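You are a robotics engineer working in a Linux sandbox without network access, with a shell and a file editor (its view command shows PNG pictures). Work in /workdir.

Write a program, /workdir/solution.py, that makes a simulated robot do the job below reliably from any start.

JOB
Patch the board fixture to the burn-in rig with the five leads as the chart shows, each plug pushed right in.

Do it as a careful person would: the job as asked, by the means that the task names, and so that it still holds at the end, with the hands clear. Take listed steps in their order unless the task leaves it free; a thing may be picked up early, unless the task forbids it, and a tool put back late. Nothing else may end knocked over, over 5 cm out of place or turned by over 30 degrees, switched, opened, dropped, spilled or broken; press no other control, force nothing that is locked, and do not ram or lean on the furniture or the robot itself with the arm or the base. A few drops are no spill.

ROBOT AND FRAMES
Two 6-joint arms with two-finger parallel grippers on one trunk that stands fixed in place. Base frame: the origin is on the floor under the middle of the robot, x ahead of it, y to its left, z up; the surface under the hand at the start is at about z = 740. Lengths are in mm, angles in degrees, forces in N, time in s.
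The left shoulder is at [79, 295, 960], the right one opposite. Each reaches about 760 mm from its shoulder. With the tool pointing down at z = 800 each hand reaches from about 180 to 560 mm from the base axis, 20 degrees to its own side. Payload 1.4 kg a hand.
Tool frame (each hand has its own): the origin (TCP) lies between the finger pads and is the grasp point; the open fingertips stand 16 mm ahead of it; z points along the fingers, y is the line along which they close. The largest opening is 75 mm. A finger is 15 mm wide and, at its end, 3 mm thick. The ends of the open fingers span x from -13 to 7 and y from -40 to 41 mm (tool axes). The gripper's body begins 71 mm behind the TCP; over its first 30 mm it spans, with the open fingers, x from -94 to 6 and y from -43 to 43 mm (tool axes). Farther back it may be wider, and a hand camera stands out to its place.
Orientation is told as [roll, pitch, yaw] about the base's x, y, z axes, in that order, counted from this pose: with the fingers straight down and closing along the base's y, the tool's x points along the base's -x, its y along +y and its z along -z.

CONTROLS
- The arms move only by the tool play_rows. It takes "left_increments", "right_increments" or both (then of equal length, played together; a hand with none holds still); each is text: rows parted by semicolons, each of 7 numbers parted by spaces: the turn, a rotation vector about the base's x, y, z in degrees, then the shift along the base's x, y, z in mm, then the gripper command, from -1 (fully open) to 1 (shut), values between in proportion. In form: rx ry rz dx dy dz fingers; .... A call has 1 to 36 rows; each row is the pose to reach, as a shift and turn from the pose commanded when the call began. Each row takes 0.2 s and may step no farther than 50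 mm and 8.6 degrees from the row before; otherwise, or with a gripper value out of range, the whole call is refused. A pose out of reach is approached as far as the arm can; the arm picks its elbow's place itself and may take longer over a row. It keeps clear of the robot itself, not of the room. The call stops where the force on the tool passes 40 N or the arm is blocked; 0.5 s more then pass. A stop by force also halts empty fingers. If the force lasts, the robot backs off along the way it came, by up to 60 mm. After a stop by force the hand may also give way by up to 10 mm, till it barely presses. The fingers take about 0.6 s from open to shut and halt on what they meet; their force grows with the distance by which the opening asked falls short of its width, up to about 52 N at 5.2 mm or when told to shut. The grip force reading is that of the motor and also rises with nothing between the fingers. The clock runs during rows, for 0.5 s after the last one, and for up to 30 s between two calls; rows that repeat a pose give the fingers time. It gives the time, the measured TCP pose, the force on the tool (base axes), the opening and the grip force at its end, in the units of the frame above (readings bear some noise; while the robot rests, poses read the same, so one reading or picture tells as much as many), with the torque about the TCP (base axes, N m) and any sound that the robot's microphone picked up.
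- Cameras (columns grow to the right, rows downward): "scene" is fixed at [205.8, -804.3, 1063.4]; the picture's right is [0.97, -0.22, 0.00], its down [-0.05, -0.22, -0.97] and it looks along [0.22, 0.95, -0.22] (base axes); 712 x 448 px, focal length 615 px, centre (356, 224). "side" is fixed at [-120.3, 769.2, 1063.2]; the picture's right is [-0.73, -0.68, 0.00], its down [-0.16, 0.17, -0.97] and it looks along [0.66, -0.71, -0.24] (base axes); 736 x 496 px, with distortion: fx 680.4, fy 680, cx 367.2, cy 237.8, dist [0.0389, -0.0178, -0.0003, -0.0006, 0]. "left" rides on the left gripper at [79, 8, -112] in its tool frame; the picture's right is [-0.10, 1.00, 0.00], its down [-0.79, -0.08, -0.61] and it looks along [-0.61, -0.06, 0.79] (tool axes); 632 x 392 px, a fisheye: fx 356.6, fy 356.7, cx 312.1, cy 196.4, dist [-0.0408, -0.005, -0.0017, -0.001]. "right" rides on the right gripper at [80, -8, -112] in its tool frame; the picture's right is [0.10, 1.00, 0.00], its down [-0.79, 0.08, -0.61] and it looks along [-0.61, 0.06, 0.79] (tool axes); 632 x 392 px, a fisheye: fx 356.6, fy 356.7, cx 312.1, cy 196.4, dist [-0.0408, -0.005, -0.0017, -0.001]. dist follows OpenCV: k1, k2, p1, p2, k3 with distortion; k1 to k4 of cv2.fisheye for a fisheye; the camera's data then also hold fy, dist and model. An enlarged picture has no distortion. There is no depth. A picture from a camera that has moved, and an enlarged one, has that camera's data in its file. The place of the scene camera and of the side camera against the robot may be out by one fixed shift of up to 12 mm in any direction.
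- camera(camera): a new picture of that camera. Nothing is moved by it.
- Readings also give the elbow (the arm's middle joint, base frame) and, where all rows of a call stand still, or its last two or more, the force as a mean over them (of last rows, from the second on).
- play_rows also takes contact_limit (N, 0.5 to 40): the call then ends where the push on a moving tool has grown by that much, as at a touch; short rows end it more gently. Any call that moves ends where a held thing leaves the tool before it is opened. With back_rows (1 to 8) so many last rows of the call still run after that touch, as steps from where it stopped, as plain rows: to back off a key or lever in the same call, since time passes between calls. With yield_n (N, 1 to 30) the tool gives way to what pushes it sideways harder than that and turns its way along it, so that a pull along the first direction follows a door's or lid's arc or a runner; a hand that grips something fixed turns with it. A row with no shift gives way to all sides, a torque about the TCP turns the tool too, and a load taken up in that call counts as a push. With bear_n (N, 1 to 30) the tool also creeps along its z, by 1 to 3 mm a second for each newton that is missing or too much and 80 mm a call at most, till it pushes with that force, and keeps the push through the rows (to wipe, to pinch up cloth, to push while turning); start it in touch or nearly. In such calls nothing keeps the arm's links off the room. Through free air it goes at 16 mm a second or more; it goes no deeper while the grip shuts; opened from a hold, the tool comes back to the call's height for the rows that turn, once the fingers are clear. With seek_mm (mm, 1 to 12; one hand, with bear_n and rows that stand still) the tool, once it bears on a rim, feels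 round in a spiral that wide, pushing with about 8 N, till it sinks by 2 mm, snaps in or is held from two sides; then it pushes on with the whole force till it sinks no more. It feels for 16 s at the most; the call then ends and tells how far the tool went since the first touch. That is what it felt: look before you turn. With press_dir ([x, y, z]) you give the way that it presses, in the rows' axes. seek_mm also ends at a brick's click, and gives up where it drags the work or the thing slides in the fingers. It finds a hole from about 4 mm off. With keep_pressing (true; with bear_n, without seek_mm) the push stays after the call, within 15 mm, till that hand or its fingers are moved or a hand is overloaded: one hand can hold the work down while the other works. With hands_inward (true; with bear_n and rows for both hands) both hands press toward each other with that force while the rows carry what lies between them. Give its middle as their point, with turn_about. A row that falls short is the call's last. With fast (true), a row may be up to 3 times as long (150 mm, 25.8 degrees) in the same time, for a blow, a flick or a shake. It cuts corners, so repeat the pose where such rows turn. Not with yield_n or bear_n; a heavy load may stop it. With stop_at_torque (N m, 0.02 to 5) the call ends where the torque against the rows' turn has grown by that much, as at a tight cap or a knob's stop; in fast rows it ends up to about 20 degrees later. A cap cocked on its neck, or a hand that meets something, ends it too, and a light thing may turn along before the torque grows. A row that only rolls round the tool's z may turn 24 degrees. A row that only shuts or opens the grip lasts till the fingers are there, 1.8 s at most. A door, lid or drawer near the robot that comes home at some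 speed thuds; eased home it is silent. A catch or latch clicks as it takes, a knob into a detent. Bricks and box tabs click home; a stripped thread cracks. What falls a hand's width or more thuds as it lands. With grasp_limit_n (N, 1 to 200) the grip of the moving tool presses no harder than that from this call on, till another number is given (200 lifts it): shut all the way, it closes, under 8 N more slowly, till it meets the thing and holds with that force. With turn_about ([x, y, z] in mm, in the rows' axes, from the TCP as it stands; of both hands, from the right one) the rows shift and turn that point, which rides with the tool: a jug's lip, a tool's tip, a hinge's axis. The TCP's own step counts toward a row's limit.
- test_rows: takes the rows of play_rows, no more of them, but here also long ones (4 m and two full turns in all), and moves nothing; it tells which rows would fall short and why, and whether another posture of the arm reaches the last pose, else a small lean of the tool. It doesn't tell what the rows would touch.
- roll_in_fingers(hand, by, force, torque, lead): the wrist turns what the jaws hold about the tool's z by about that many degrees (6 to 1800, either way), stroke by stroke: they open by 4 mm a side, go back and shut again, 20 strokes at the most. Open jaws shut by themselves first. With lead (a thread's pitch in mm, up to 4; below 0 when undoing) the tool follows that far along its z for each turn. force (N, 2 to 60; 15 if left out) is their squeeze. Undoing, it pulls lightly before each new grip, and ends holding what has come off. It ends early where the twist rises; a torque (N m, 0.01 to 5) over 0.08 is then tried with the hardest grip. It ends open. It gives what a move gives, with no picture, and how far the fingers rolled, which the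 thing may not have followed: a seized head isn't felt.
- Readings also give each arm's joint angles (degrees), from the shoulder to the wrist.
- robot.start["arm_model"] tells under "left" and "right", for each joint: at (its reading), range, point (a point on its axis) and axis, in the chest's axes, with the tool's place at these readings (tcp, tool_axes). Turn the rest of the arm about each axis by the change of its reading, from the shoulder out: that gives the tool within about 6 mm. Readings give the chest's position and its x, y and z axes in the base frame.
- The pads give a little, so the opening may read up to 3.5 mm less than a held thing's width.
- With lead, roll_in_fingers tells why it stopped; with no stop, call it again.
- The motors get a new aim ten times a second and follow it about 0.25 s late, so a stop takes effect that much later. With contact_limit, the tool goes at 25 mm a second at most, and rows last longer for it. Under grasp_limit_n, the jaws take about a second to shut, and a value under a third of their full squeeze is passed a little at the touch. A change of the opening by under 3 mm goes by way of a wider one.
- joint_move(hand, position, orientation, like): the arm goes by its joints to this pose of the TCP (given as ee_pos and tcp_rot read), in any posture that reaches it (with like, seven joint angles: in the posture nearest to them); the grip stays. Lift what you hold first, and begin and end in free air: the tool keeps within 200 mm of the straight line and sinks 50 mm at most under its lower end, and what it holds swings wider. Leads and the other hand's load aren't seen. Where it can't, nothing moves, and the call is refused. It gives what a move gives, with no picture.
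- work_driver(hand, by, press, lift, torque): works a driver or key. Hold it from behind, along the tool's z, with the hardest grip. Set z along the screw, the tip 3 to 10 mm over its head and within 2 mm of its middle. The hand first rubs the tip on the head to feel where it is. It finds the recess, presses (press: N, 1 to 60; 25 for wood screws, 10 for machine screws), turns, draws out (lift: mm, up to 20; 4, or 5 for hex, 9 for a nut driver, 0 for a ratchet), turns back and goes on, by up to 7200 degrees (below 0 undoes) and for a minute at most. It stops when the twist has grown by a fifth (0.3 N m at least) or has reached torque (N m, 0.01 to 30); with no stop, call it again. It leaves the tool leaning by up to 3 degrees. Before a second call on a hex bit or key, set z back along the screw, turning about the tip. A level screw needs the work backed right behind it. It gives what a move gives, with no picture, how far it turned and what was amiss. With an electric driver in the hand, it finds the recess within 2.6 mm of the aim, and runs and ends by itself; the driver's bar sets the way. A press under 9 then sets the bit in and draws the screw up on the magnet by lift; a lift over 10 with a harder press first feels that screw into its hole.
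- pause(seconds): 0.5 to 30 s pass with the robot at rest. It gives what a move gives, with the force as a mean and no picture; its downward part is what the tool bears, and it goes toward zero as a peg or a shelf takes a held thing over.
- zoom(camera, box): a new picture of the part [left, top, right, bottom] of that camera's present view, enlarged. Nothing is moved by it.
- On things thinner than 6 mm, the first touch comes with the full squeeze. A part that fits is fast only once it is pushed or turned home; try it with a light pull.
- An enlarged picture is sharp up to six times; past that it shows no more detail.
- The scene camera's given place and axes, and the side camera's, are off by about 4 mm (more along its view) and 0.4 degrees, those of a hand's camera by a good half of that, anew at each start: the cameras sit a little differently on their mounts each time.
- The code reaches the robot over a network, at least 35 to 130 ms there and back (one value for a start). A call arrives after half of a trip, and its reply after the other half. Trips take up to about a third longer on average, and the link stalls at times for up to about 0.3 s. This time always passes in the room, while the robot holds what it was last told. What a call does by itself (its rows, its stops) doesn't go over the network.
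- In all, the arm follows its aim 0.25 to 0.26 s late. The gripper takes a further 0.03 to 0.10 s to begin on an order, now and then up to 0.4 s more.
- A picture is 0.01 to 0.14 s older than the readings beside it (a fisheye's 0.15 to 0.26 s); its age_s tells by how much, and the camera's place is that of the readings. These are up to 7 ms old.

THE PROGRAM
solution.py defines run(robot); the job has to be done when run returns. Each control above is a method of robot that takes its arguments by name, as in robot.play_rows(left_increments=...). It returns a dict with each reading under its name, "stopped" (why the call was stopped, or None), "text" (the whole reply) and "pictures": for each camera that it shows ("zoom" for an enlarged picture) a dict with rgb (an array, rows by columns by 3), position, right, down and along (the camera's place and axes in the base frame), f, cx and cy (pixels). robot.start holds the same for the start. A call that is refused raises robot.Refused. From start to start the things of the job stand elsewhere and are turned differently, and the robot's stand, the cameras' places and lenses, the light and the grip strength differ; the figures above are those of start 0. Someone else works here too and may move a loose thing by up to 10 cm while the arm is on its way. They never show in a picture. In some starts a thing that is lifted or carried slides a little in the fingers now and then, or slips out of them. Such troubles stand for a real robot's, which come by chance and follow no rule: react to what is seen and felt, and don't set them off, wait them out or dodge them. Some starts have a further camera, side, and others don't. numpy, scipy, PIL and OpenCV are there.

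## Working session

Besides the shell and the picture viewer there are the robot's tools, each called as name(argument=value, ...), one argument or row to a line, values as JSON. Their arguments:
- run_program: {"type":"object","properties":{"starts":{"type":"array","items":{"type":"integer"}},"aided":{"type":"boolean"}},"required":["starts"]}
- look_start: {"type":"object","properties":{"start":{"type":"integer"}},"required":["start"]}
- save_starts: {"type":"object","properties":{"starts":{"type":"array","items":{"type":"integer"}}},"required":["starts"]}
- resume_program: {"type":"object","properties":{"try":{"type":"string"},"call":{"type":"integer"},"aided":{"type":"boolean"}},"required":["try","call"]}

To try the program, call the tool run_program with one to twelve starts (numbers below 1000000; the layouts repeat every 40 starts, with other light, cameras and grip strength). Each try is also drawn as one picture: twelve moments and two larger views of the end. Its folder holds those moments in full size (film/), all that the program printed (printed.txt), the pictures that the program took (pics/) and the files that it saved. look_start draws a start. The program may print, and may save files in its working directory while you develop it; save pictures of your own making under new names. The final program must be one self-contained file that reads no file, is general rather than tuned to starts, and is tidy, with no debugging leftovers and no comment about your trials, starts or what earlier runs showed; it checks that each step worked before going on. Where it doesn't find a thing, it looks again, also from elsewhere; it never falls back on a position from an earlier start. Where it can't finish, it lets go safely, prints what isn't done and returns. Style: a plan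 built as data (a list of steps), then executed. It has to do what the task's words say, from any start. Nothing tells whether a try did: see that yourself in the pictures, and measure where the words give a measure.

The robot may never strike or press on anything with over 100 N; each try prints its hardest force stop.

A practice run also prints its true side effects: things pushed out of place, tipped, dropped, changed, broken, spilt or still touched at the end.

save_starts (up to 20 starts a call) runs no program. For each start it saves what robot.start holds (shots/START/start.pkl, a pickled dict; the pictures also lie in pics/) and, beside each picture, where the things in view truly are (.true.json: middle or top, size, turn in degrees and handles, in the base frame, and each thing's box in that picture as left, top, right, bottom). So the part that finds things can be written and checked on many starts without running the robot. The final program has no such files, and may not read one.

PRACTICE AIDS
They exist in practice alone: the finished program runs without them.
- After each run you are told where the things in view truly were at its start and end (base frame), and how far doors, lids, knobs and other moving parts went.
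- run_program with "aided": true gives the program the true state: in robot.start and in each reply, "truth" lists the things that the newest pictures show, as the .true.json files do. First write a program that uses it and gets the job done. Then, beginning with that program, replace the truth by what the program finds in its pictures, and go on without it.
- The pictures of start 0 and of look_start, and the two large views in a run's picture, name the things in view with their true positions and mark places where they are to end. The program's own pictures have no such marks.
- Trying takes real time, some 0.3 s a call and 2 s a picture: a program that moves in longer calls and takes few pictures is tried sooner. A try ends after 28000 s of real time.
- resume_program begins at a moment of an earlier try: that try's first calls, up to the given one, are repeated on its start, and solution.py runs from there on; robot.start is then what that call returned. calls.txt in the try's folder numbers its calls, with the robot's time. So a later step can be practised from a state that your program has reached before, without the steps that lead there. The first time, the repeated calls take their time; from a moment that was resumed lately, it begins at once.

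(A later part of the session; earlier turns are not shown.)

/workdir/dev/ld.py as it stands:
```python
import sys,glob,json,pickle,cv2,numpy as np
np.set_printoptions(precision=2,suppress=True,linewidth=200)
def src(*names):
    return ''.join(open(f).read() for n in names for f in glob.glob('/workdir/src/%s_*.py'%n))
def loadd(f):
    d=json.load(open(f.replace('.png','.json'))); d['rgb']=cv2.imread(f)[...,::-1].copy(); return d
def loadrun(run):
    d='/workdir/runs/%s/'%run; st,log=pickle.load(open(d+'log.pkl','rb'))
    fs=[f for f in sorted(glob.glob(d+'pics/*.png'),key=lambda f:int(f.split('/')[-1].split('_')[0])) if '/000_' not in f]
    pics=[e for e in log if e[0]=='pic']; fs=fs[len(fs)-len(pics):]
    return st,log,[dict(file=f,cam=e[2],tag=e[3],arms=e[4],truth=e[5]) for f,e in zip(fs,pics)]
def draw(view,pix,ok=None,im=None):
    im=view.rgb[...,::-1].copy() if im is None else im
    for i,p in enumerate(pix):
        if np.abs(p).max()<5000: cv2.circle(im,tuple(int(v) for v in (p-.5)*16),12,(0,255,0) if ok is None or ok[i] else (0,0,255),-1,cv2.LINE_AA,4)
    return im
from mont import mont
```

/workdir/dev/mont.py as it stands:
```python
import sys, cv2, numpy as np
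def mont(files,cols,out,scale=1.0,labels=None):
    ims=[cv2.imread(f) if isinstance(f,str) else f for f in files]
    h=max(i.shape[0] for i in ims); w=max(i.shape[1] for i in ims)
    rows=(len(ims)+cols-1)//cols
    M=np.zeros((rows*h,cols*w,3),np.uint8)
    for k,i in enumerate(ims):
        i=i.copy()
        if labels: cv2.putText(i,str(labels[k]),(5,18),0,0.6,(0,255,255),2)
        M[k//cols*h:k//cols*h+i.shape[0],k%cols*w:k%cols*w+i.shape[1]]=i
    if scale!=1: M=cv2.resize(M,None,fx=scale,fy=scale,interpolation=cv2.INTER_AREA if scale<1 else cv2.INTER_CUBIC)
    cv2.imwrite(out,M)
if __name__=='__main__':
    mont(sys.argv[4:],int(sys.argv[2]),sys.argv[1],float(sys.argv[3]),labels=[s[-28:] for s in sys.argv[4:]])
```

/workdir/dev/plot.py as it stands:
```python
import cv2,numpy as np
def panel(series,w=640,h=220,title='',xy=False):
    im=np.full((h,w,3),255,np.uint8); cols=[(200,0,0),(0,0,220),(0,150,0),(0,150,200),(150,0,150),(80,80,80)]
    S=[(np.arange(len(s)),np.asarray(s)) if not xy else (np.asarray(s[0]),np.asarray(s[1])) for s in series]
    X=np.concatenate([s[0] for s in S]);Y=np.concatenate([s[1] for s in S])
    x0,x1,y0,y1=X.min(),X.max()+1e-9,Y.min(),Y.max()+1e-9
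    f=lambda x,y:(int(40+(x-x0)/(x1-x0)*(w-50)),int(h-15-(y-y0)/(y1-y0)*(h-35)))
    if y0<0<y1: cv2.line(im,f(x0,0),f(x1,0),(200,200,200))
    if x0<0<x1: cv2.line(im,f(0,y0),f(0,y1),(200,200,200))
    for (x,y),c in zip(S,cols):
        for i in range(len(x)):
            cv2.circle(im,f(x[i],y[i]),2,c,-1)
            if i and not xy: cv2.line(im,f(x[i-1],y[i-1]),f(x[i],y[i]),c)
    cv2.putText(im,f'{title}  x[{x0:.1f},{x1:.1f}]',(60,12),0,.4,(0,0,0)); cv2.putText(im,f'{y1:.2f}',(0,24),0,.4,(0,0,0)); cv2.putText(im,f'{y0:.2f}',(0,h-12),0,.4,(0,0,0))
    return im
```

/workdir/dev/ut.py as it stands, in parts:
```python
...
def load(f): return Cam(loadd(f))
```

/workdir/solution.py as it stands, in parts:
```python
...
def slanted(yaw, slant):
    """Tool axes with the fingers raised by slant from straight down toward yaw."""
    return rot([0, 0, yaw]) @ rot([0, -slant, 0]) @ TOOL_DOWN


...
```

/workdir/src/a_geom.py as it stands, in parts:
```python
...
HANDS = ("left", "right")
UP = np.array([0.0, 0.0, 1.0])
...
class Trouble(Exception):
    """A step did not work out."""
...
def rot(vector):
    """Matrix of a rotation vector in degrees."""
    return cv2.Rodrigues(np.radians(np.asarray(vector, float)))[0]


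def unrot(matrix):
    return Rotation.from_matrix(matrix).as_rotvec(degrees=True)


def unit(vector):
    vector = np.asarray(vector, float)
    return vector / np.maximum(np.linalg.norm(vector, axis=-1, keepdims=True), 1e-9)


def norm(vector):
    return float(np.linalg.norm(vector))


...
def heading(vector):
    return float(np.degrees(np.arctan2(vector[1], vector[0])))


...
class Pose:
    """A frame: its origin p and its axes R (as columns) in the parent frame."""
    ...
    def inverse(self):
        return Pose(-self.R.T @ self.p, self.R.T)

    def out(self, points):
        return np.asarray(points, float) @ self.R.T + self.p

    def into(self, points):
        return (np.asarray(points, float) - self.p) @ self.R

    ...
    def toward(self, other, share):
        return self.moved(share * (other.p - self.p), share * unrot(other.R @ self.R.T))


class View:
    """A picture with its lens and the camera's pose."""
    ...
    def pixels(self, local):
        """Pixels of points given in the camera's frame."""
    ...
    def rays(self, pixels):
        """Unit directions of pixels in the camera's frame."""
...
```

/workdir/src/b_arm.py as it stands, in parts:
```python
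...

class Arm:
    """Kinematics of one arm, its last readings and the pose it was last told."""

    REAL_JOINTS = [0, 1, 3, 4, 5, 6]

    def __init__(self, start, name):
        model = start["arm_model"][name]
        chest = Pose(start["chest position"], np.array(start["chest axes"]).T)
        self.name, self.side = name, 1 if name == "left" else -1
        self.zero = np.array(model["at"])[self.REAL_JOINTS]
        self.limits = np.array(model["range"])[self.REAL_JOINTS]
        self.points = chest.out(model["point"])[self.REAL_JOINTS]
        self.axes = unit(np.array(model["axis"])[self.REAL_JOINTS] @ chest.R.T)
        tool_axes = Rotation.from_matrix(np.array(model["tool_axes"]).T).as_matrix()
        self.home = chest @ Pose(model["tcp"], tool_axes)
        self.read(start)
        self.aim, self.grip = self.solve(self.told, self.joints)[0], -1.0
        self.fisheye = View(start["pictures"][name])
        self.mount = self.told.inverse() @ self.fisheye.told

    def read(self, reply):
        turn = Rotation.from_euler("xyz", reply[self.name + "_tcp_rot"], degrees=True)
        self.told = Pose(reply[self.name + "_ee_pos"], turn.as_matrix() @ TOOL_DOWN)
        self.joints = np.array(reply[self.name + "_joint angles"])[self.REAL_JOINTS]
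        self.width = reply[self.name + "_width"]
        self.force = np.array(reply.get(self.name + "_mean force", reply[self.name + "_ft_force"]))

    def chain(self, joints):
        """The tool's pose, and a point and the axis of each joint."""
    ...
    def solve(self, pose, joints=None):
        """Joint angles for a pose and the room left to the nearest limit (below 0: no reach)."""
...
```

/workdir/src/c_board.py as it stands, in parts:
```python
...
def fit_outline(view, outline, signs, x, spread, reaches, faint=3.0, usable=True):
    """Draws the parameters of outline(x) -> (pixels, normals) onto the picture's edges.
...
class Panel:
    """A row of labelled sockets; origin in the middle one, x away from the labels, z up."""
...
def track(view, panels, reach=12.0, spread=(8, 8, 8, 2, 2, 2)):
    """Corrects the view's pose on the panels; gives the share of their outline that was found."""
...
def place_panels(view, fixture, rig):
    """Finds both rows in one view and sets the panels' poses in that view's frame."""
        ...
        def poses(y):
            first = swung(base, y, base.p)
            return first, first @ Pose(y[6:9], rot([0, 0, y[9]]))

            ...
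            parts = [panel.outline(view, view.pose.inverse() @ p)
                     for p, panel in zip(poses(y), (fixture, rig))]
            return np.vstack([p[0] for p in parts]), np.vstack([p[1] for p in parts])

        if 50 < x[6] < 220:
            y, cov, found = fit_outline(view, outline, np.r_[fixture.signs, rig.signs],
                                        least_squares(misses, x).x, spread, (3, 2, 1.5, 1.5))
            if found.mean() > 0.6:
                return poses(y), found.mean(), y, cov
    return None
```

```bash
cd /workdir/src
python - <<'EOF'
s=open('b_arm.py').read()
s=s.replace('''    REAL_JOINTS = [0, 1, 3, 4, 5, 6]
''','''    REAL_JOINTS = [0, 1, 3, 4, 5, 6]
    # Errors: six joint offsets, sag of the large and the wrist joints, the camera's mount.
    ERROR_PRIOR = np.r_[np.zeros(6), 0.1, 0.25, np.zeros(6)]
    ERROR_SPREAD = np.r_[[2.5] * 6, 0.05, 0.2, [1.5] * 3, [0.3] * 3]
''')
s=s.replace('''        self.mount = self.told.inverse() @ self.fisheye.told
''','''        self.told_mount = self.told.inverse() @ self.fisheye.told
        self.errors = self.ERROR_PRIOR.copy()
''')
s=s.rstrip()+'''

    def weight_torques(self, joints):
        """Rough torques of the links' weight, in two columns: large joints and wrist joints."""
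        tool, points, axes = self.chain(joints)
        loads = ((1, 14, points[1:3].mean(0)), (2, 10, points[2:4].mean(0)), (4, 7, points[4]),
                 (5, 9, tool.out([-44, 0, -110])))
        torques = np.zeros(6)
        for last, weight, centre in loads:
            torques[:last + 1] -= weight * np.cross(axes, centre - points)[:last + 1, 2] / 1000
        return torques[:, None] * np.repeat(np.eye(2), 3, 0)

    def bend(self, joints):
        """How far the joints truly stand from their readings."""
        return self.errors[:6] + self.weight_torques(joints) @ self.errors[6:8]

    def true_tool(self, joints):
        return self.tool(joints + self.bend(joints))

    def joints_for(self, pose, near=None):
        """Readings at which the tool truly has this pose, and the room left to the limits."""
        joints, room = self.solve(pose, near)
        return joints - self.bend(joints), room

    @property
    def mount(self):
        return self.told_mount @ Pose(self.errors[8:11], rot(self.errors[11:]))

    @property
    def pose(self):
        return self.true_tool(self.solve(self.told, self.joints)[0])

    @property
    def aimed(self):
        return self.true_tool(self.aim)

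    def pushing(self, joints, point, force):
        """The aim at which the soft joints make a point of the tool exert a force."""
        tool, points, axes = self.chain(joints)
        torques = np.cross(axes, tool.out(point) - points) @ force / 1000
        return joints + np.degrees(torques / JOINT_STIFFNESS)


class Body:
    """Moves the arms along joint paths and takes pictures."""

    def __init__(self, robot):
        self.robot, self.stopped = robot, None
        self.arms = [Arm(robot.start, name) for name in HANDS]

    def other(self, arm):
        return self.arms[arm is self.arms[0]]

    def _rows(self, before, after):
        """Splits a step of both arms' joints till it fits into rows."""
        for arm, a, b in zip(self.arms, before, after):
            start, end = arm.tool(a), arm.tool(b)
            if norm(end.p - start.p) > 47 or norm(unrot(end.R @ start.R.T)) > 8 or norm(b - a) > 12:
                middle = (before + after) / 2
                return self._rows(before, middle) + self._rows(middle, after)
        return [after]

    def play(self, paths, **options):
        """Plays joint paths {arm: [joints, ...]} together; true if they ran to their end."""
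        count = max(len(path) for path in paths.values())
        full = [[arm.aim] + list(paths.get(arm, [])) for arm in self.arms]
        steps = np.array([path + path[-1:] * (count + 1 - len(path)) for path in full]).swapaxes(0, 1)
        rows = [row for a, b in zip(steps, steps[1:]) for row in self._rows(a, b)]
        for first in range(0, len(rows), 36):
            texts = {}
            for i, arm in enumerate(self.arms):
                if arm in paths:
                    base, lines = arm.tool(arm.aim), []
                    for row in rows[first:first + 36]:
                        arm.aim, tool = row[i], arm.tool(row[i])
                        numbers = (*unrot(tool.R @ base.R.T), *(tool.p - base.p), arm.grip)
                        lines.append(" ".join(f"{n:.3f}" for n in numbers))
                    texts[arm.name + "_increments"] = ";".join(lines)
            reply = self.call("play_rows", **texts, **options)
            self.stopped = reply["stopped"]
            if self.stopped:
                for arm in paths:
                    arm.aim = arm.solve(arm.told, arm.joints)[0]
                return False
        return True

    def call(self, control, **arguments):
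        reply = getattr(self.robot, control)(**arguments)
        for arm in self.arms:
            arm.read(reply)
        return reply

    @staticmethod
    def settling(joints, size=1.0):
        """A dying shake that works the joints' friction off."""
        swings = [joints + SHAKE * size * a * (-1) ** i for i, a in enumerate(np.linspace(1.5, 0.6, 6))]
        return [q for swing in swings for q in (swing, swing)] + [joints, joints]

    @staticmethod
    def line(arm, *poses, step=30.0):
        """The joint path along straight lines from the present aim through the poses."""
        start, joints, path = arm.aimed, arm.aim, []
        for pose in poses:
            length = max(norm(pose.p - start.p), 4.5 * norm(unrot(pose.R @ start.R.T)))
            count = int(length / step) + 1
            for k in range(count):
                joints, room = arm.joints_for(start.toward(pose, (k + 1) / count), joints)
                if room < 0:
                    raise Trouble(f"the {arm.name} hand cannot reach {pose.p.round()}")
                path.append(joints)
            start = pose
        return path

    def move(self, arm, *poses, step=30.0, settle=False):
        path = self.line(arm, *poses, step=step)
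        return self.play({arm: path + (self.settling(path[-1]) if settle else path[-1:])})

    def fingers(self, arm, opening, rows=5):
        arm.grip = float(np.clip(1 - 2 * opening / 75, -1, 1))
        self.play({arm: [arm.aim] * rows})

    def picture(self, name, box=None):
        if box is None:
            return self.robot.camera(camera=name)["pictures"][name]
        return self.robot.zoom(camera=name, box=box)["pictures"]["zoom"]

    def look(self, arm, points=None):
        """A picture of the hand's camera, enlarged round these points if there are any."""
        camera, box = arm.pose @ arm.mount, None
        if points is not None:
            local = camera.into(points)
            flat = np.clip(local[:, :2] / np.maximum(local[:, 2:], 1), [-1.1, -0.8], [1.1, 0.8])
            middle, half = (flat.max(0) + flat.min(0)) / 2, max(np.ptp(flat, axis=0).max() / 2, 0.1)
            ends = arm.fisheye.pixels(np.c_[middle + [[-half, 0], [half, 0]], np.ones(2)])
            row = np.clip(ends[:, 1].mean(), 12, arm.fisheye.size[1] - 12)
            left, right = np.clip(ends[:, 0], 0, arm.fisheye.size[0])
            box = [int(left), int(row - 12), int(right), int(row + 12)]
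        view = View(self.picture(arm.name, box))
        view.pose = camera
        return view


'''
s=s.replace('''class Arm:''','''JOINT_STIFFNESS = np.array([80.0, 80.0, 80.0, 10.0, 10.0, 10.0])   # N m per radian
SHAKE = np.array([0.45, 0.75, -0.95, 1.1, -0.85, 0.7])             # degrees lost to friction


class Arm:''')
open('b_arm.py','w').write(s)
EOF
cat > d_site.py <<'EOF'
# ---------------------------------------------------------------- the bench

TABLE, FIXTURE_TOP = 740.0, 771.0


def skew(vector):
    return np.cross(np.eye(3), vector)


class Bench:
    """Where the panels stand and how the arms err, fitted to views of the panels."""

    def __init__(self, body):
        self.body, self.sightings, self.gaps = body, [], []
        self.fixture, self.rig = self.panels = Panel(5, 40.0), Panel(7, 36.0)

    def note(self, arm, view, middle, cov):
        """Takes up a view whose pose has been tracked on the panels."""
        joints = arm.solve(arm.told, arm.joints)[0]
        cov = cov + np.diag([1.0, 1.0, 1.0, 0.2, 0.2, 0.2]) ** 2
        self.sightings.append((arm, joints, arm.weight_torques(joints),
                               self.fixture.pose.inverse() @ view.pose, middle,
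                               np.linalg.cholesky(np.linalg.inv(cov)).T))

    def place(self, origin, yaw):
        weights = np.array([weight for _, weight in self.gaps])
        gap = np.average([gap for gap, _ in self.gaps], axis=0, weights=weights)
        self.fixture.pose = Pose(origin, rot([0, 0, yaw]))
        self.rig.pose = self.fixture.pose @ Pose(gap[:3], rot([0, 0, gap[3]]))

    def refit(self):
        arms, rad = self.body.arms, np.pi / 180
        x = np.r_[self.fixture.pose.p, heading(self.fixture.pose.R[:, 0]), arms[0].errors, arms[1].errors]
        prior = np.r_[x[:2], FIXTURE_TOP, x[3], Arm.ERROR_PRIOR, Arm.ERROR_PRIOR]
        spread = np.r_[100, 100, 1.0, 30, Arm.ERROR_SPREAD, Arm.ERROR_SPREAD]
        for turn in range(4):
            rows, misses = [np.diag(1 / spread)], [(x - prior) / spread]
            for arm, joints, torques, seen, middle, whiten in self.sightings:
                tool, points, axes = arm.chain(joints + arm.errors[:6] + torques @ arm.errors[6:8])
                camera, truly = tool @ arm.mount, self.fixture.pose @ seen
                spot, first = camera.out(middle), 4 + 14 * arms.index(arm)
                by_joint = np.c_[rad * np.cross(axes, spot - points), axes].T
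                by_mount = np.block([[np.eye(3), -rad * skew(middle)], [np.zeros((3, 3)), np.eye(3)]])
                to_camera, jac = np.kron(np.eye(2), camera.R.T), np.zeros((6, len(x)))
                jac[:3, :3], jac[:, 3] = -np.eye(3), -np.r_[rad * np.cross(UP, spot - x[:3]), UP]
                jac[:, first:first + 8] = np.c_[by_joint, by_joint @ torques]
                jac = to_camera @ jac
                jac[:, first + 8:first + 14] = by_mount
                miss = whiten @ to_camera @ np.r_[spot - truly.out(middle), unrot(camera.R @ truly.R.T)]
                trust = (1 + (miss @ miss / 16 if turn else 0)) ** -0.5
                rows.append(trust * whiten @ jac)
                misses.append(trust * miss)
            x -= np.linalg.lstsq(np.vstack(rows), np.concatenate(misses), rcond=None)[0]
            arms[0].errors, arms[1].errors = x[4:18].copy(), x[18:].copy()
            self.place(x[:3], x[3])
        return np.array([norm(m) for m in misses[1:]])

    def corners(self, margin):
        """Points round both socket rows."""
        return np.vstack([panel.pose.out(panel.sockets[[0, -1]] + [u, v, 0]) for panel in self.panels
                          for u in (-25 - margin, 10 + margin) for v in (-18 - margin, 18 + margin)])

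    def sight(self, arm, around, known):
        """Looks at the panels and learns from it; true if they were found."""
        view = self.body.look(arm, around)
        found = place_panels(view, *self.panels)
        if found:
            (near, far), gap, weight = found
            self.gaps.append((gap, weight))
            if self.fixture.pose is None:
                self.place(near.p, heading(near.R[:, 0]))
            view.pose = self.fixture.pose @ near.inverse() @ view.pose
        elif not known:
            return False
        share, fit = track(view, self.panels, 3 if found else 14)
        if share > 0.75:
            self.note(arm, view, *fit)
            self.refit()
        return share > 0.75


def viewpoint(arm, target, yaw, dip, distance, pixel=(312, 80), roll=0.0):
    """The tool's pose at which its camera has the target at a pixel, looking along yaw and dip."""
    along = rot([0, 0, yaw]) @ rot([0, dip, 0])[:, 0]
    ray = arm.mount.R @ arm.fisheye.rays(pixel)
    turn = Rotation.align_vectors([along, -UP], [ray, [1, 0, 0.3]], weights=[1e4, 1])[0].as_matrix()
    turn = rot(along * roll) @ turn
    return Pose(target - along * distance - turn @ arm.mount.p, turn)


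EOF
python - <<'EOF'
s=open('c_board.py').read()
s=s.replace("return poses(y), found.mean(), y, cov","return poses(y), y[6:], 1 / np.diag(cov)[6:]")
open('c_board.py','w').write(s)
EOF
cat > /workdir/dev/dbg.py <<'EOF'
import pickle
np.set_printoptions(precision=1,suppress=True,linewidth=200)
LOG=[]; DBG={'tag':None,'truth':None,'n':0}
_call,_pic=Body.call,Body.picture
def call(s,control,**kw):
    r=_call(s,control,**kw); DBG['n']+=1
    LOG.append(('move',{a.name:a.aim.copy() for a in s.arms},{k:v for k,v in r.items() if k not in('pictures','text')}))
    odd=[k for k in r if 'reach' in k or 'short' in k]
    if r['stopped'] or odd: print('  STOP call',DBG['n'],r['stopped'],odd)
    return r
def picture(s,name,box=None):
    r=s.robot.camera(camera=name) if box is None else s.robot.zoom(camera=name,box=box)
    DBG['truth']=r.get('truth'); DBG['n']+=1
    LOG.append(('pic',DBG['n'],name,DBG['tag'],{a.name:dict(q=a.joints.copy(),tool=(a.pose.p,a.pose.R),cam=((a.pose@a.mount).p,(a.pose@a.mount).R),mount=(a.mount.p,a.mount.R),width=a.width,aim=a.aim.copy(),errors=a.errors.copy()) for a in s.arms},r.get('truth')))
    return r['pictures'][name if box is None else 'zoom']
Body.call,Body.picture=call,picture
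def save(robot,extra=None):
    pickle.dump(({**robot.start,'extra':extra},LOG),open('log.pkl','wb'))
EOF
cat > /workdir/dev/t6.py <<'EOF'
from ld import *
exec(src('a','b','c','d'))
st=pickle.load(open('../shots/0/start.pkl','rb')); a=Arm(st,'left')
for C in ([470,20,785],[440,-100,785],[540,-100,785],[540,140,785],[440,140,785]):
  print(C)
  for yaw,dip,dist,px,roll in VIEWS if 0 else [(-15,52,400,(312,80),0),(-45,50,340,(312,80),0),(5,55,320,(200,80),0),(-30,45,330,(440,90),0),(-30,62,300,(312,80),45),(-30,62,300,(312,80),-60),(-20,36,340,(312,80),0),(-70,55,320,(312,80),-40)]:
    T=viewpoint(a,np.array(C),yaw,dip,dist,px,roll); q,room=a.joints_for(T); print('  ',yaw,dip,T.p.round(),q.round(),int(room))
EOF
cd /workdir/dev; python t6.py
```

```text
[470, 20, 785]
   -15 52 [ 339.   51. 1020.] [ 43.  16.  75.  71. 100.  28.] 16
   -45 50 [394.  91. 970.] [ 32.  16.  87.  54.  87. -12.] 33
   5 55 [392.  49. 970.] [ 42.  43.  46.  92. 115.  57.] -4
   -30 45 [340.  39. 955.] [36. 11. 99. 44. 75.  1.] 43
   -30 62 [405.  22. 945.] [ 48.  37.  63.  67. 109. -25.] 20
   -30 62 [435.  77. 944.] [20. 29. 78. 57. 72. 48.] 30
   -20 36 [332.  66. 939.] [ 45.  -0. 117.  30. 106.  22.] 57
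   -70 55 [463. 104. 958.] [ 19.  52.  33.  89.  68. -13.] -1
[440, -100, 785]
   -15 52 [ 309.  -69. 1020.] [ 58.  39.  39.  87. 104.  42.] 0
   -45 50 [364. -29. 970.] [48. 29. 69. 60. 93.  3.] 28
   5 55 [362. -71. 970.] [ 54.  58.  22. 105. 114.  70.] -49
   -30 45 [310. -81. 955.] [52. 24. 82. 45. 82. 15.] 42
   -30 62 [375. -98. 945.] [ 59.  65.  14.  91. 110. -14.] -29
   -30 62 [405. -43. 944.] [36. 35. 69. 56. 76. 64.] 31
   -20 36 [302. -54. 939.] [ 61.  17.  95.  39. 114.  37.] 48
   -70 55 [433. -16. 958.] [33. 61. 17. 91. 70.  2.] -13
[540, -100, 785]
   -15 52 [ 409.  -69. 1020.] [ 48.  55.  14.  92. 102.  32.] -34
   -45 50 [464. -29. 970.] [39. 62.  9. 85. 90. -5.] -2
   5 55 [462. -71. 970.] [ 46.  66.  10. 104. 115.  60.] -98
   -30 45 [410. -81. 955.] [43. 42. 52. 58. 78.  7.] 29
   -30 62 [475. -98. 945.] [ 51.  71.   5.  90. 109. -23.] -76
   -30 62 [505. -43. 944.] [29. 69.  8. 84. 74. 58.] -23
   -20 36 [402. -54. 939.] [ 50.  29.  79.  40. 108.  26.] 48
   -70 55 [533. -16. 958.] [28. 69.  6. 94. 69. -3.] -88
[540, 140, 785]
   -15 52 [ 409.  171. 1020.] [21. 14. 78. 68. 94.  6.] 19
   -45 50 [464. 211. 970.] [ 12.  21.  80.  59.  80. -31.] 29
   5 55 [462. 169. 970.] [ 24.  37.  56.  79. 115.  37.] 8
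   -30 45 [410. 159. 955.] [ 14.  15.  93.  53.  67. -21.] 34
   -30 62 [475. 142. 945.] [ 30.  30.  75.  57. 104. -43.] 30
   -30 62 [505. 197. 944.] [ 3. 43. 54. 73. 69. 31.] 14
   -20 36 [402. 186. 939.] [ 19.  -2. 119.  26.  91.  -0.] 55
   -70 55 [533. 224. 958.] [  4.  61.  19. 100.  68. -29.] -43
[440, 140, 785]
   -15 52 [ 309.  171. 1020.] [29. -6. 99. 67. 96. 14.] 21
   -45 50 [364. 211. 970.] [ 15.  -0. 106.  54.  81. -27.] 34
   5 55 [362. 169. 970.] [ 31.  15.  88.  72. 115.  44.] 15
   -30 45 [310. 159. 955.] [ 19.  -6. 116.  49.  68. -16.] 38
   -30 62 [375. 142. 945.] [ 38.  12. 100.  53. 107. -35.] 35
   -30 62 [405. 197. 944.] [ 4. 19. 93. 59. 69. 31.] 29
   -20 36 [302. 186. 939.] [ 28. -23. 136.  32.  96.   7.] 38
   -70 55 [433. 224. 958.] [  5.  34.  64.  82.  68. -28.] 5
```

```bash
cd /workdir; python -c "
import cv2,numpy as np
a=cv2.imread('runs/005_start0/pics/045_zoom.png')[160:540,250:390]; b=cv2.imread('runs/006_start0/pics/064_zoom.png')[350:632,200:420]; c=cv2.imread('runs/005_start0/pics/050_zoom.png')[0:470,190:380]
H=900; ims=[cv2.resize(i,None,fx=H/i.shape[0],fy=H/i.shape[0],interpolation=cv2.INTER_CUBIC) for i in (a,b,c)]
cv2.imwrite('dev/m1.png',np.clip(np.hstack(ims)*1.4,0,255))"
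```

```text
[ WARN:0@0.309] global loadsave.cpp:1063 imwrite_ Unsupported depth image for selected encoder is fallbacked to CV_8U.
```

View /workdir/dev/m1.png

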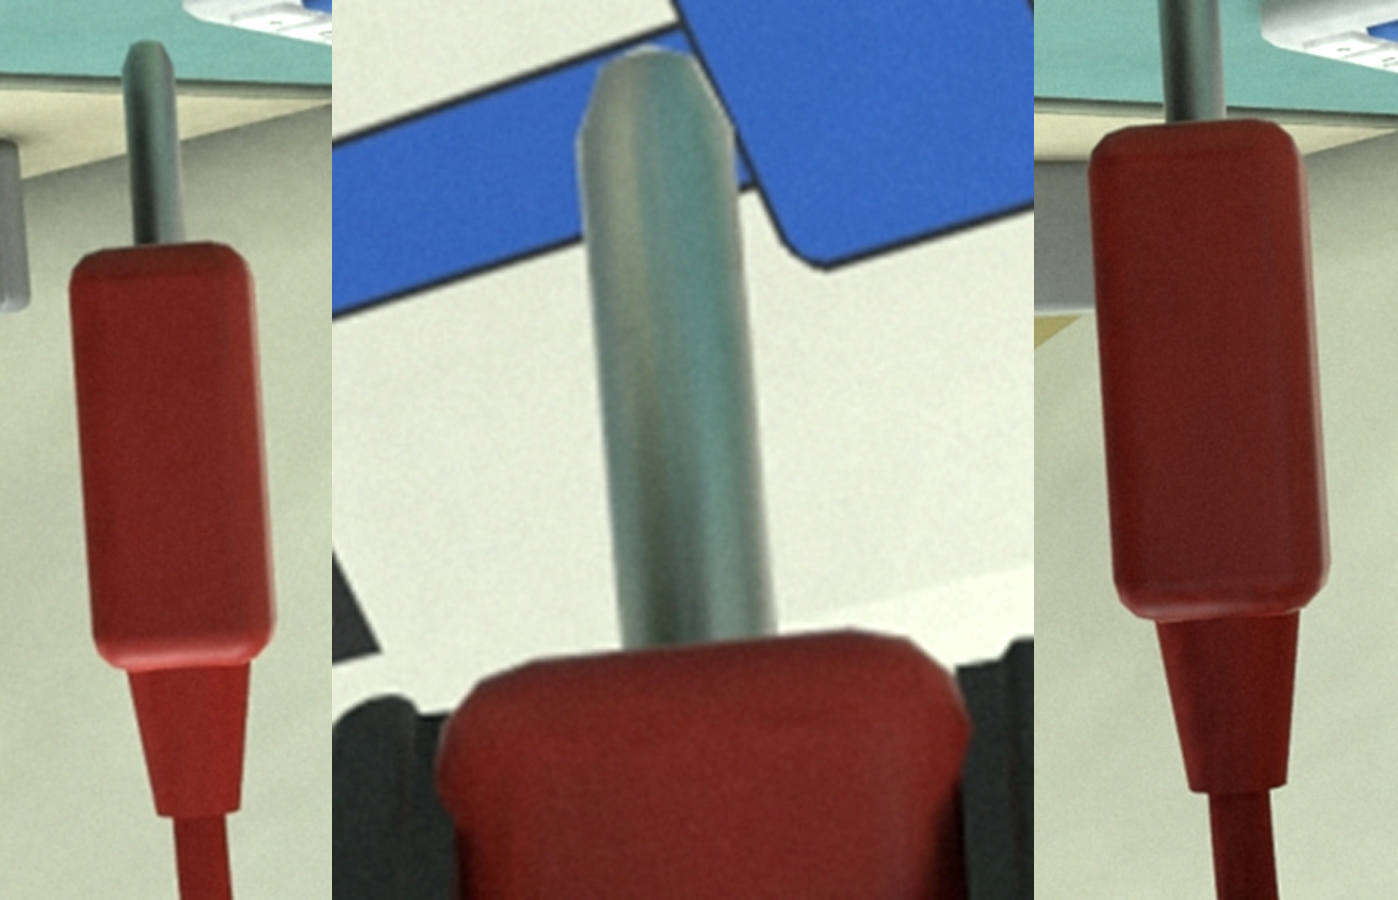

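```bash
cd /workdir/src
cat > e_plug.py <<'EOF'
# ---------------------------------------------------------------- plugs

class Plug:
    """The outline of a plug; origin in its middle, z toward the tip, x and y across its flats."""

    TIP, FRONT, REAR, END = 26.0, 12.0, -16.0, -26.0
    HALF, ROUND, PIN, POINT, COLLAR, TAIL = 6.0, 2.0, 1.8, 1.1, 4.0, 2.7
    # The part that each point of the outline belongs to.
    PARTS = np.array(["pin"] * 20 + ["relief"] * 16 + ["side"] * 24 + ["front"] * 8
                     + ["rear"] * 4 + ["tip"] * 5 + ["end"] * 2)

    @classmethod
    def outline(cls, view, pose):
        """Pixels and outward normals of the silhouette, with the plug at pose in the camera."""
        eye, inner = pose.into(np.zeros(3)), cls.HALF - cls.ROUND
        toward = unit(eye * [1, 1, 0])
        aside = np.cross(UP, toward)
        points, normals = [], []
        for heights, radii in ((np.linspace(cls.FRONT + 2, cls.TIP - 2.5, 10), np.full(10, cls.PIN)),
                               (np.linspace(cls.REAR - 1, cls.END + 1, 8),
                                np.linspace(cls.COLLAR, cls.TAIL, 10)[1:-1])):
            for side in (aside, -aside):
                points.append(np.outer(heights, UP) + np.outer(radii, side))
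                normals.append(np.tile(side, (len(heights), 1)))
        for side in (aside, -aside):
            corner = inner * np.tanh(40 * side) + cls.ROUND * side
            points.append(np.outer(np.linspace(cls.FRONT - 2.2, cls.REAR + 2.2, 12), UP) + corner)
            normals.append(np.tile(side, (12, 1)))
        rims = ((cls.FRONT, 1, [-4, -3.4, -2.8, -2.2, 2.2, 2.8, 3.4, 4], inner, cls.ROUND),
                (cls.REAR, -1, [-4.2, -3.8, 3.8, 4.2], inner, cls.ROUND),
                (cls.TIP, 1, [-0.6, -0.3, 0, 0.3, 0.6], cls.POINT, 0), (cls.END, -1, [-2.2, 2.2], 1.5, 0))
        for height, sign, across, depth, radius in rims:
            normal = sign * unit(np.cross(eye - height * UP, aside))
            middle = (height - sign * radius) * UP + radius * normal
            points.append(middle + depth * np.sign(normal @ toward) * toward + np.outer(across, aside))
            normals.append(np.tile(normal, (len(across), 1)))
        points, normals = np.vstack(points), np.vstack(normals)
        pixels = view.pixels(pose.out(points))
        return pixels, unit(view.pixels(pose.out(points + 0.1 * normals)) - pixels)


def plug_axes(pin, across):
    """Axes of a plug with this direction of its pin and a flat facing about across."""
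    pin = unit(pin)
    across = unit(across - (across @ pin) * pin)
    return np.c_[np.cross(across, pin), across, pin]


def fit_plug(view, pose, spread, reaches, parts=None):
    """Fits a plug's pose in the camera to the picture; spread is in mm and degrees in its own axes.

    Gives the pose and the share of the outline that was found.
    """
    usable = np.isin(Plug.PARTS, parts) if parts else np.ones(len(Plug.PARTS), bool)
    per_mm = view.focal[0] / pose.p[2]

    def outline(x):
        return Plug.outline(view, pose @ Pose(x[:3], rot(x[3:])))

    x, _, found = fit_outline(view, outline, np.zeros(len(usable)), np.zeros(6), spread,
                              np.maximum(np.array(reaches) * per_mm, 1.5), usable=usable)
    return pose @ Pose(x[:3], rot(x[3:])), found[usable].mean()


EOF
cat > /workdir/dev/t7.py <<'EOF'
from ld import *
exec(src('a','b','c','d','e'))
P='../runs/005_start0/pics/'; ims=[]
names=['FRONT','REAR','ROUND','PIN','COLLAR','TAIL']; base=np.array([getattr(Plug,n) for n in names])
for f,tip,end in (('045',(312,178),(334,504)),('050',(268,-45),(297,412)),('053',(313,-40),(350,418))):
    v=View(loadd(P+f+'_zoom.png')); r=v.rays([tip,end]); r=r/r[:,2:]; z=52/norm(r[0]-r[1]); A,B=r*z
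    pose=Pose((A+B)/2,plug_axes(A-B,np.array([1.,0,0])))
    def outline(x):
        for n,b,d in zip(names,base,x[6:]): setattr(Plug,n,b+d)
        return Plug.outline(v,pose@Pose(x[:3],rot(x[3:6])))
    x,cov,found=fit_outline(v,outline,np.zeros(len(Plug.PARTS)),np.zeros(12),[10,10,10,10,10,15]+[.5]*6,(12,8,5,3,2,2))
    print(f,pose.p+pose.R@x[:3],x[3:6],base+x[6:],found.mean(),np.sqrt(np.diag(cov))[:6])
    ims.append(draw(v,outline(x)[0],found)[:560,180:440])
mont(ims,3,'m1.png',1.7)
EOF
cd /workdir/dev; python t7.py
```

```text
045 [ -0.3   -6.68 214.5 ] [ 0.16 -0.24 -3.06] [ 12.   -15.97   2.02   1.62   4.22   2.75] 0.8987341772151899 [0.78 0.03 0.11 0.12 3.59 0.7 ]
050 [ -4.71  -9.19 149.27] [ 0.04 -0.77 -3.41] [ 12.02 -15.94   2.17   1.71   4.25   2.76] 0.7974683544303798 [2.14 0.06 0.22 0.27 4.36 1.49]
053 [  1.01  -8.58 149.35] [ 0.77  0.8  -2.72] [ 11.95 -15.92   2.03   1.71   4.24   2.78] 0.569620253164557 [2.37 0.04 0.22 0.11 4.76 1.27]
```

View /workdir/dev/m1.png

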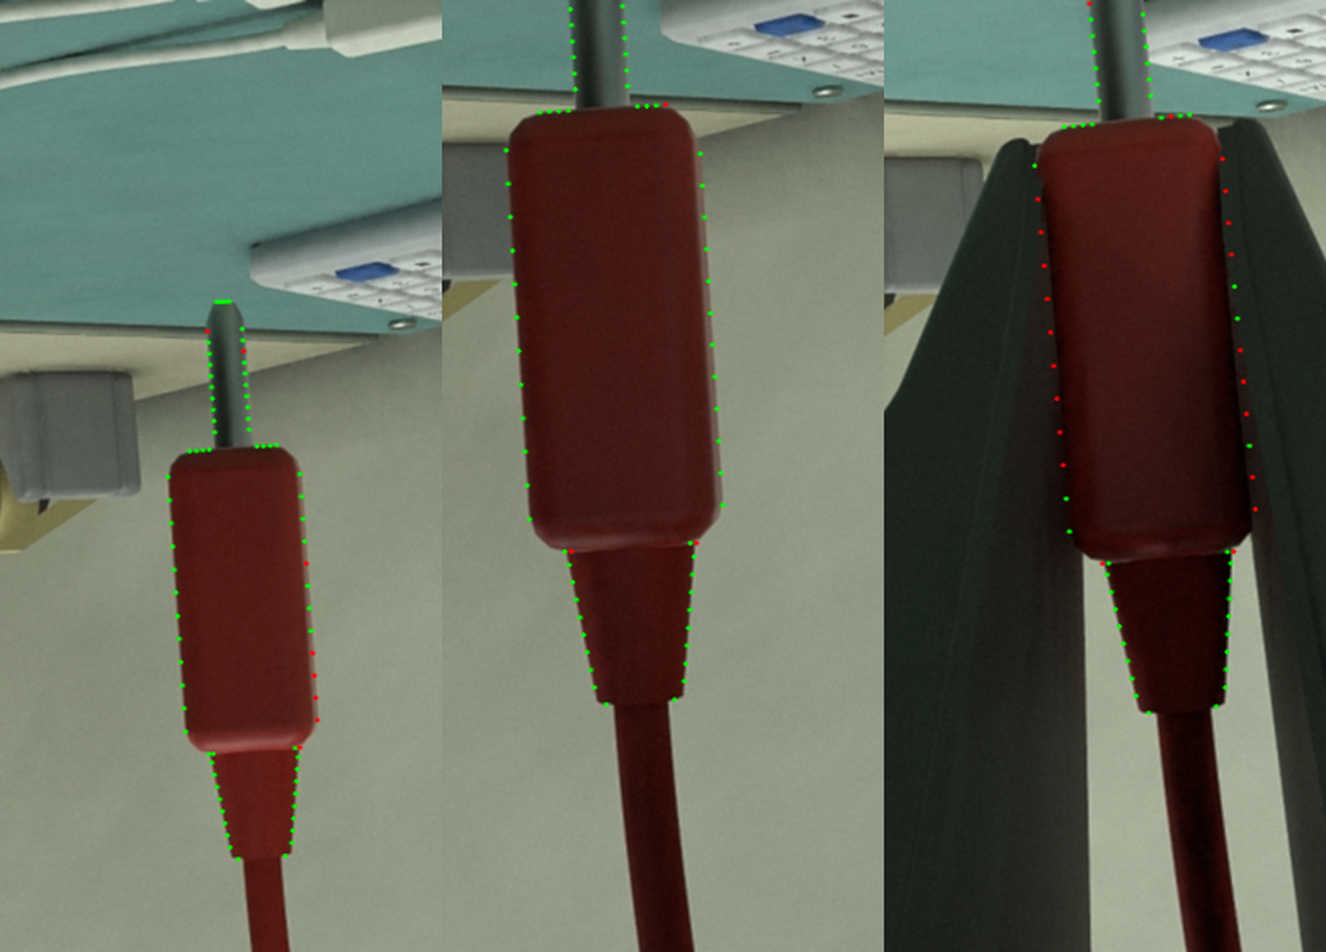

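```bash
cd /workdir; sed -i 's/6.0, 2.0, 1.8, 1.1, 4.0, 2.7/6.0, 2.0, 1.72, 1.05, 4.22, 2.76/' src/e_plug.py
cat > dev/mk.sh <<'EOF'
#!/bin/bash
cd /workdir; cat src/[a-y]_*.py dev/dbg.py "$@" > solution.py; python -c "import solution"
EOF
chmod +x dev/mk.sh
cat > dev/e7.py <<'EOF'
def run(robot):
    b=Body(robot); rng=np.random.default_rng(0); L,R=b.arms
    q={L:L.joints_for(Pose([500,170,900],slanted(-35,53)))[0],R:R.joints_for(Pose([420,-170,880],slanted(10,53)))[0]}
    b.play({a:[q[a]]+b.settling(q[a]) for a in q})
    # staircase: each of the first three joints together, then the wrist
    for J in ([0,1,2],[3,4,5]):
        for k in list(range(1,11))+list(range(9,-11,-1))+list(range(-9,1)):
            d=np.zeros(6); d[J]=k*0.2*np.abs(SHAKE[J])
            b.play({a:[q[a]+d] for a in q})
        b.play({a:b.settling(q[a]) for a in q})
    b.call('pause',seconds=2)
    for J in ([0,1,2],):
        for k in (1.5,-1.5,2,-2,1.3,-1.3,3,-3,1.1,-1.1):
            d=np.zeros(6); d[J]=k*np.abs(SHAKE[J])
            b.play({a:[q[a]+d] for a in q}); b.call('pause',seconds=1); b.call('pause',seconds=3)
    save(robot)
EOF
dev/mk.sh dev/e7.py
```

```text
(no output)
```

run_program(
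  starts=[1],
)

```text
start 1: the program ran to its end; ended at 146 s after 114 calls; force stops 0; side effects: none; picture: runs/012_start1/film.png
truly, at the start (base frame, mm): red lead middle [396.0, -381.0, 743.0]; red plug middle [439.0, -287.0, 746.0], turned -52.0 degrees; red plug middle [396.0, -278.0, 746.0], turned -44.0 degrees; black lead middle [600.0, 230.0, 743.0]; black plug middle [612.0, 127.0, 746.0], turned -99.0 degrees; black plug middle [568.0, 132.0, 746.0], turned -90.0 degrees; yellow lead middle [305.0, 237.0, 743.0]; yellow plug middle [351.0, 144.0, 746.0], turned -51.0 degrees; yellow plug middle [308.0, 134.0, 746.0], turned -80.0 degrees; blue lead middle [468.0, 248.0, 743.0]; blue plug middle [514.0, 155.0, 746.0], turned -69.0 degrees; blue plug middle [471.0, 144.0, 746.0], turned -103.0 degrees; white lead middle [496.0, -428.0, 743.0]; white plug middle [540.0, -334.0, 746.0], turned -72.0 degrees; white plug middle [497.0, -325.0, 746.0], turned -68.0 degrees
truly, at the end (base frame, mm): red lead middle [396.0, -381.0, 743.0]; red plug middle [439.0, -287.0, 746.0], turned -52.0 degrees; red plug middle [396.0, -278.0, 746.0], turned -44.0 degrees; black lead middle [600.0, 230.0, 743.0]; black plug middle [612.0, 127.0, 746.0], turned -99.0 degrees; black plug middle [568.0, 132.0, 746.0], turned -90.0 degrees; yellow lead middle [305.0, 237.0, 743.0]; yellow plug middle [351.0, 144.0, 746.0], turned -51.0 degrees; yellow plug middle [308.0, 134.0, 746.0], turned -80.0 degrees; blue lead middle [468.0, 248.0, 743.0]; blue plug middle [514.0, 155.0, 746.0], turned -69.0 degrees; blue plug middle [471.0, 144.0, 746.0], turned -103.0 degrees; white lead middle [496.0, -428.0, 743.0]; white plug middle [540.0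, -334.0, 746.0], turned -72.0 degrees; white plug middle [497.0, -325.0, 746.0], turned -68.0 degrees; patch chart middle [746.0, -99.0, 873.0], turned -92.0 degrees
```

```bash
cat > /workdir/dev/t8.py <<'EOF'
from ld import *
from plot import panel
exec(src('a','b'))
st,log,pics=loadrun('012_start1'); ims=[]
for h in HANDS:
    a=Arm(st,h); A=[];Q=[]
    for e in log:
        a.read(e[2]); A.append(e[1][h]); Q.append(a.solve(a.told,a.joints)[0])
    A=np.array(A);Q=np.array(Q); A-=A[-31]; Q-=Q[-31]
    n=len(A)-113+1
    for j in range(6):
        sl=slice(n,n+41) if j<3 else slice(n+41,n+82)
        ims.append(panel([(A[sl,j],Q[sl,j])]+([(A[-30:,j],Q[-30:,j])] if j<3 else []),w=300,h=240,title=h[0]+str(j+1),xy=True))
    print(np.c_[A[-30:,:3],Q[-30:,:3]][:12])
mont(ims,6,'m1.png')
EOF
cd /workdir/dev; python t8.py
```

```text
[[ 0.68  1.12  1.42  0.34  0.32  0.09]
 [ 0.68  1.12  1.42  0.34  0.41  0.13]
 [ 0.68  1.12  1.42  0.38  0.47  0.19]
 [-0.68 -1.12 -1.42 -0.17  0.39 -0.5 ]
 [-0.68 -1.12 -1.42 -0.41  0.27 -0.58]
 [-0.68 -1.12 -1.42 -0.44  0.24 -0.63]
 [ 0.9   1.5   1.9   0.51  0.35  0.95]
 [ 0.9   1.5   1.9   0.58  0.37  1.19]
 [ 0.9   1.5   1.9   0.6   0.37  1.2 ]
 [-0.9  -1.5  -1.9  -0.76 -0.22 -1.07]
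 [-0.9  -1.5  -1.9  -0.8  -0.51 -1.24]
 [-0.9  -1.5  -1.9  -0.83 -0.55 -1.31]]
[[ 0.68  1.12  1.43  0.56  0.13  0.72]
 [ 0.68  1.12  1.43  0.64  0.16  0.82]
 [ 0.68  1.12  1.43  0.65  0.17  0.88]
 [-0.68 -1.12 -1.43  0.04 -0.18  0.14]
 [-0.68 -1.12 -1.43 -0.02 -0.58 -0.38]
 [-0.68 -1.12 -1.43 -0.13 -0.61 -0.49]
 [ 0.9   1.5   1.9   0.37  1.04  1.69]
 [ 0.9   1.5   1.9   0.42  1.11  1.83]
 [ 0.9   1.5   1.9   0.46  1.15  1.82]
 [-0.9  -1.5  -1.9  -0.83 -0.39 -0.93]
 [-0.9  -1.5  -1.9  -0.93 -0.44 -1.05]
 [-0.9  -1.5  -1.9  -0.98 -0.47 -1.07]]
```

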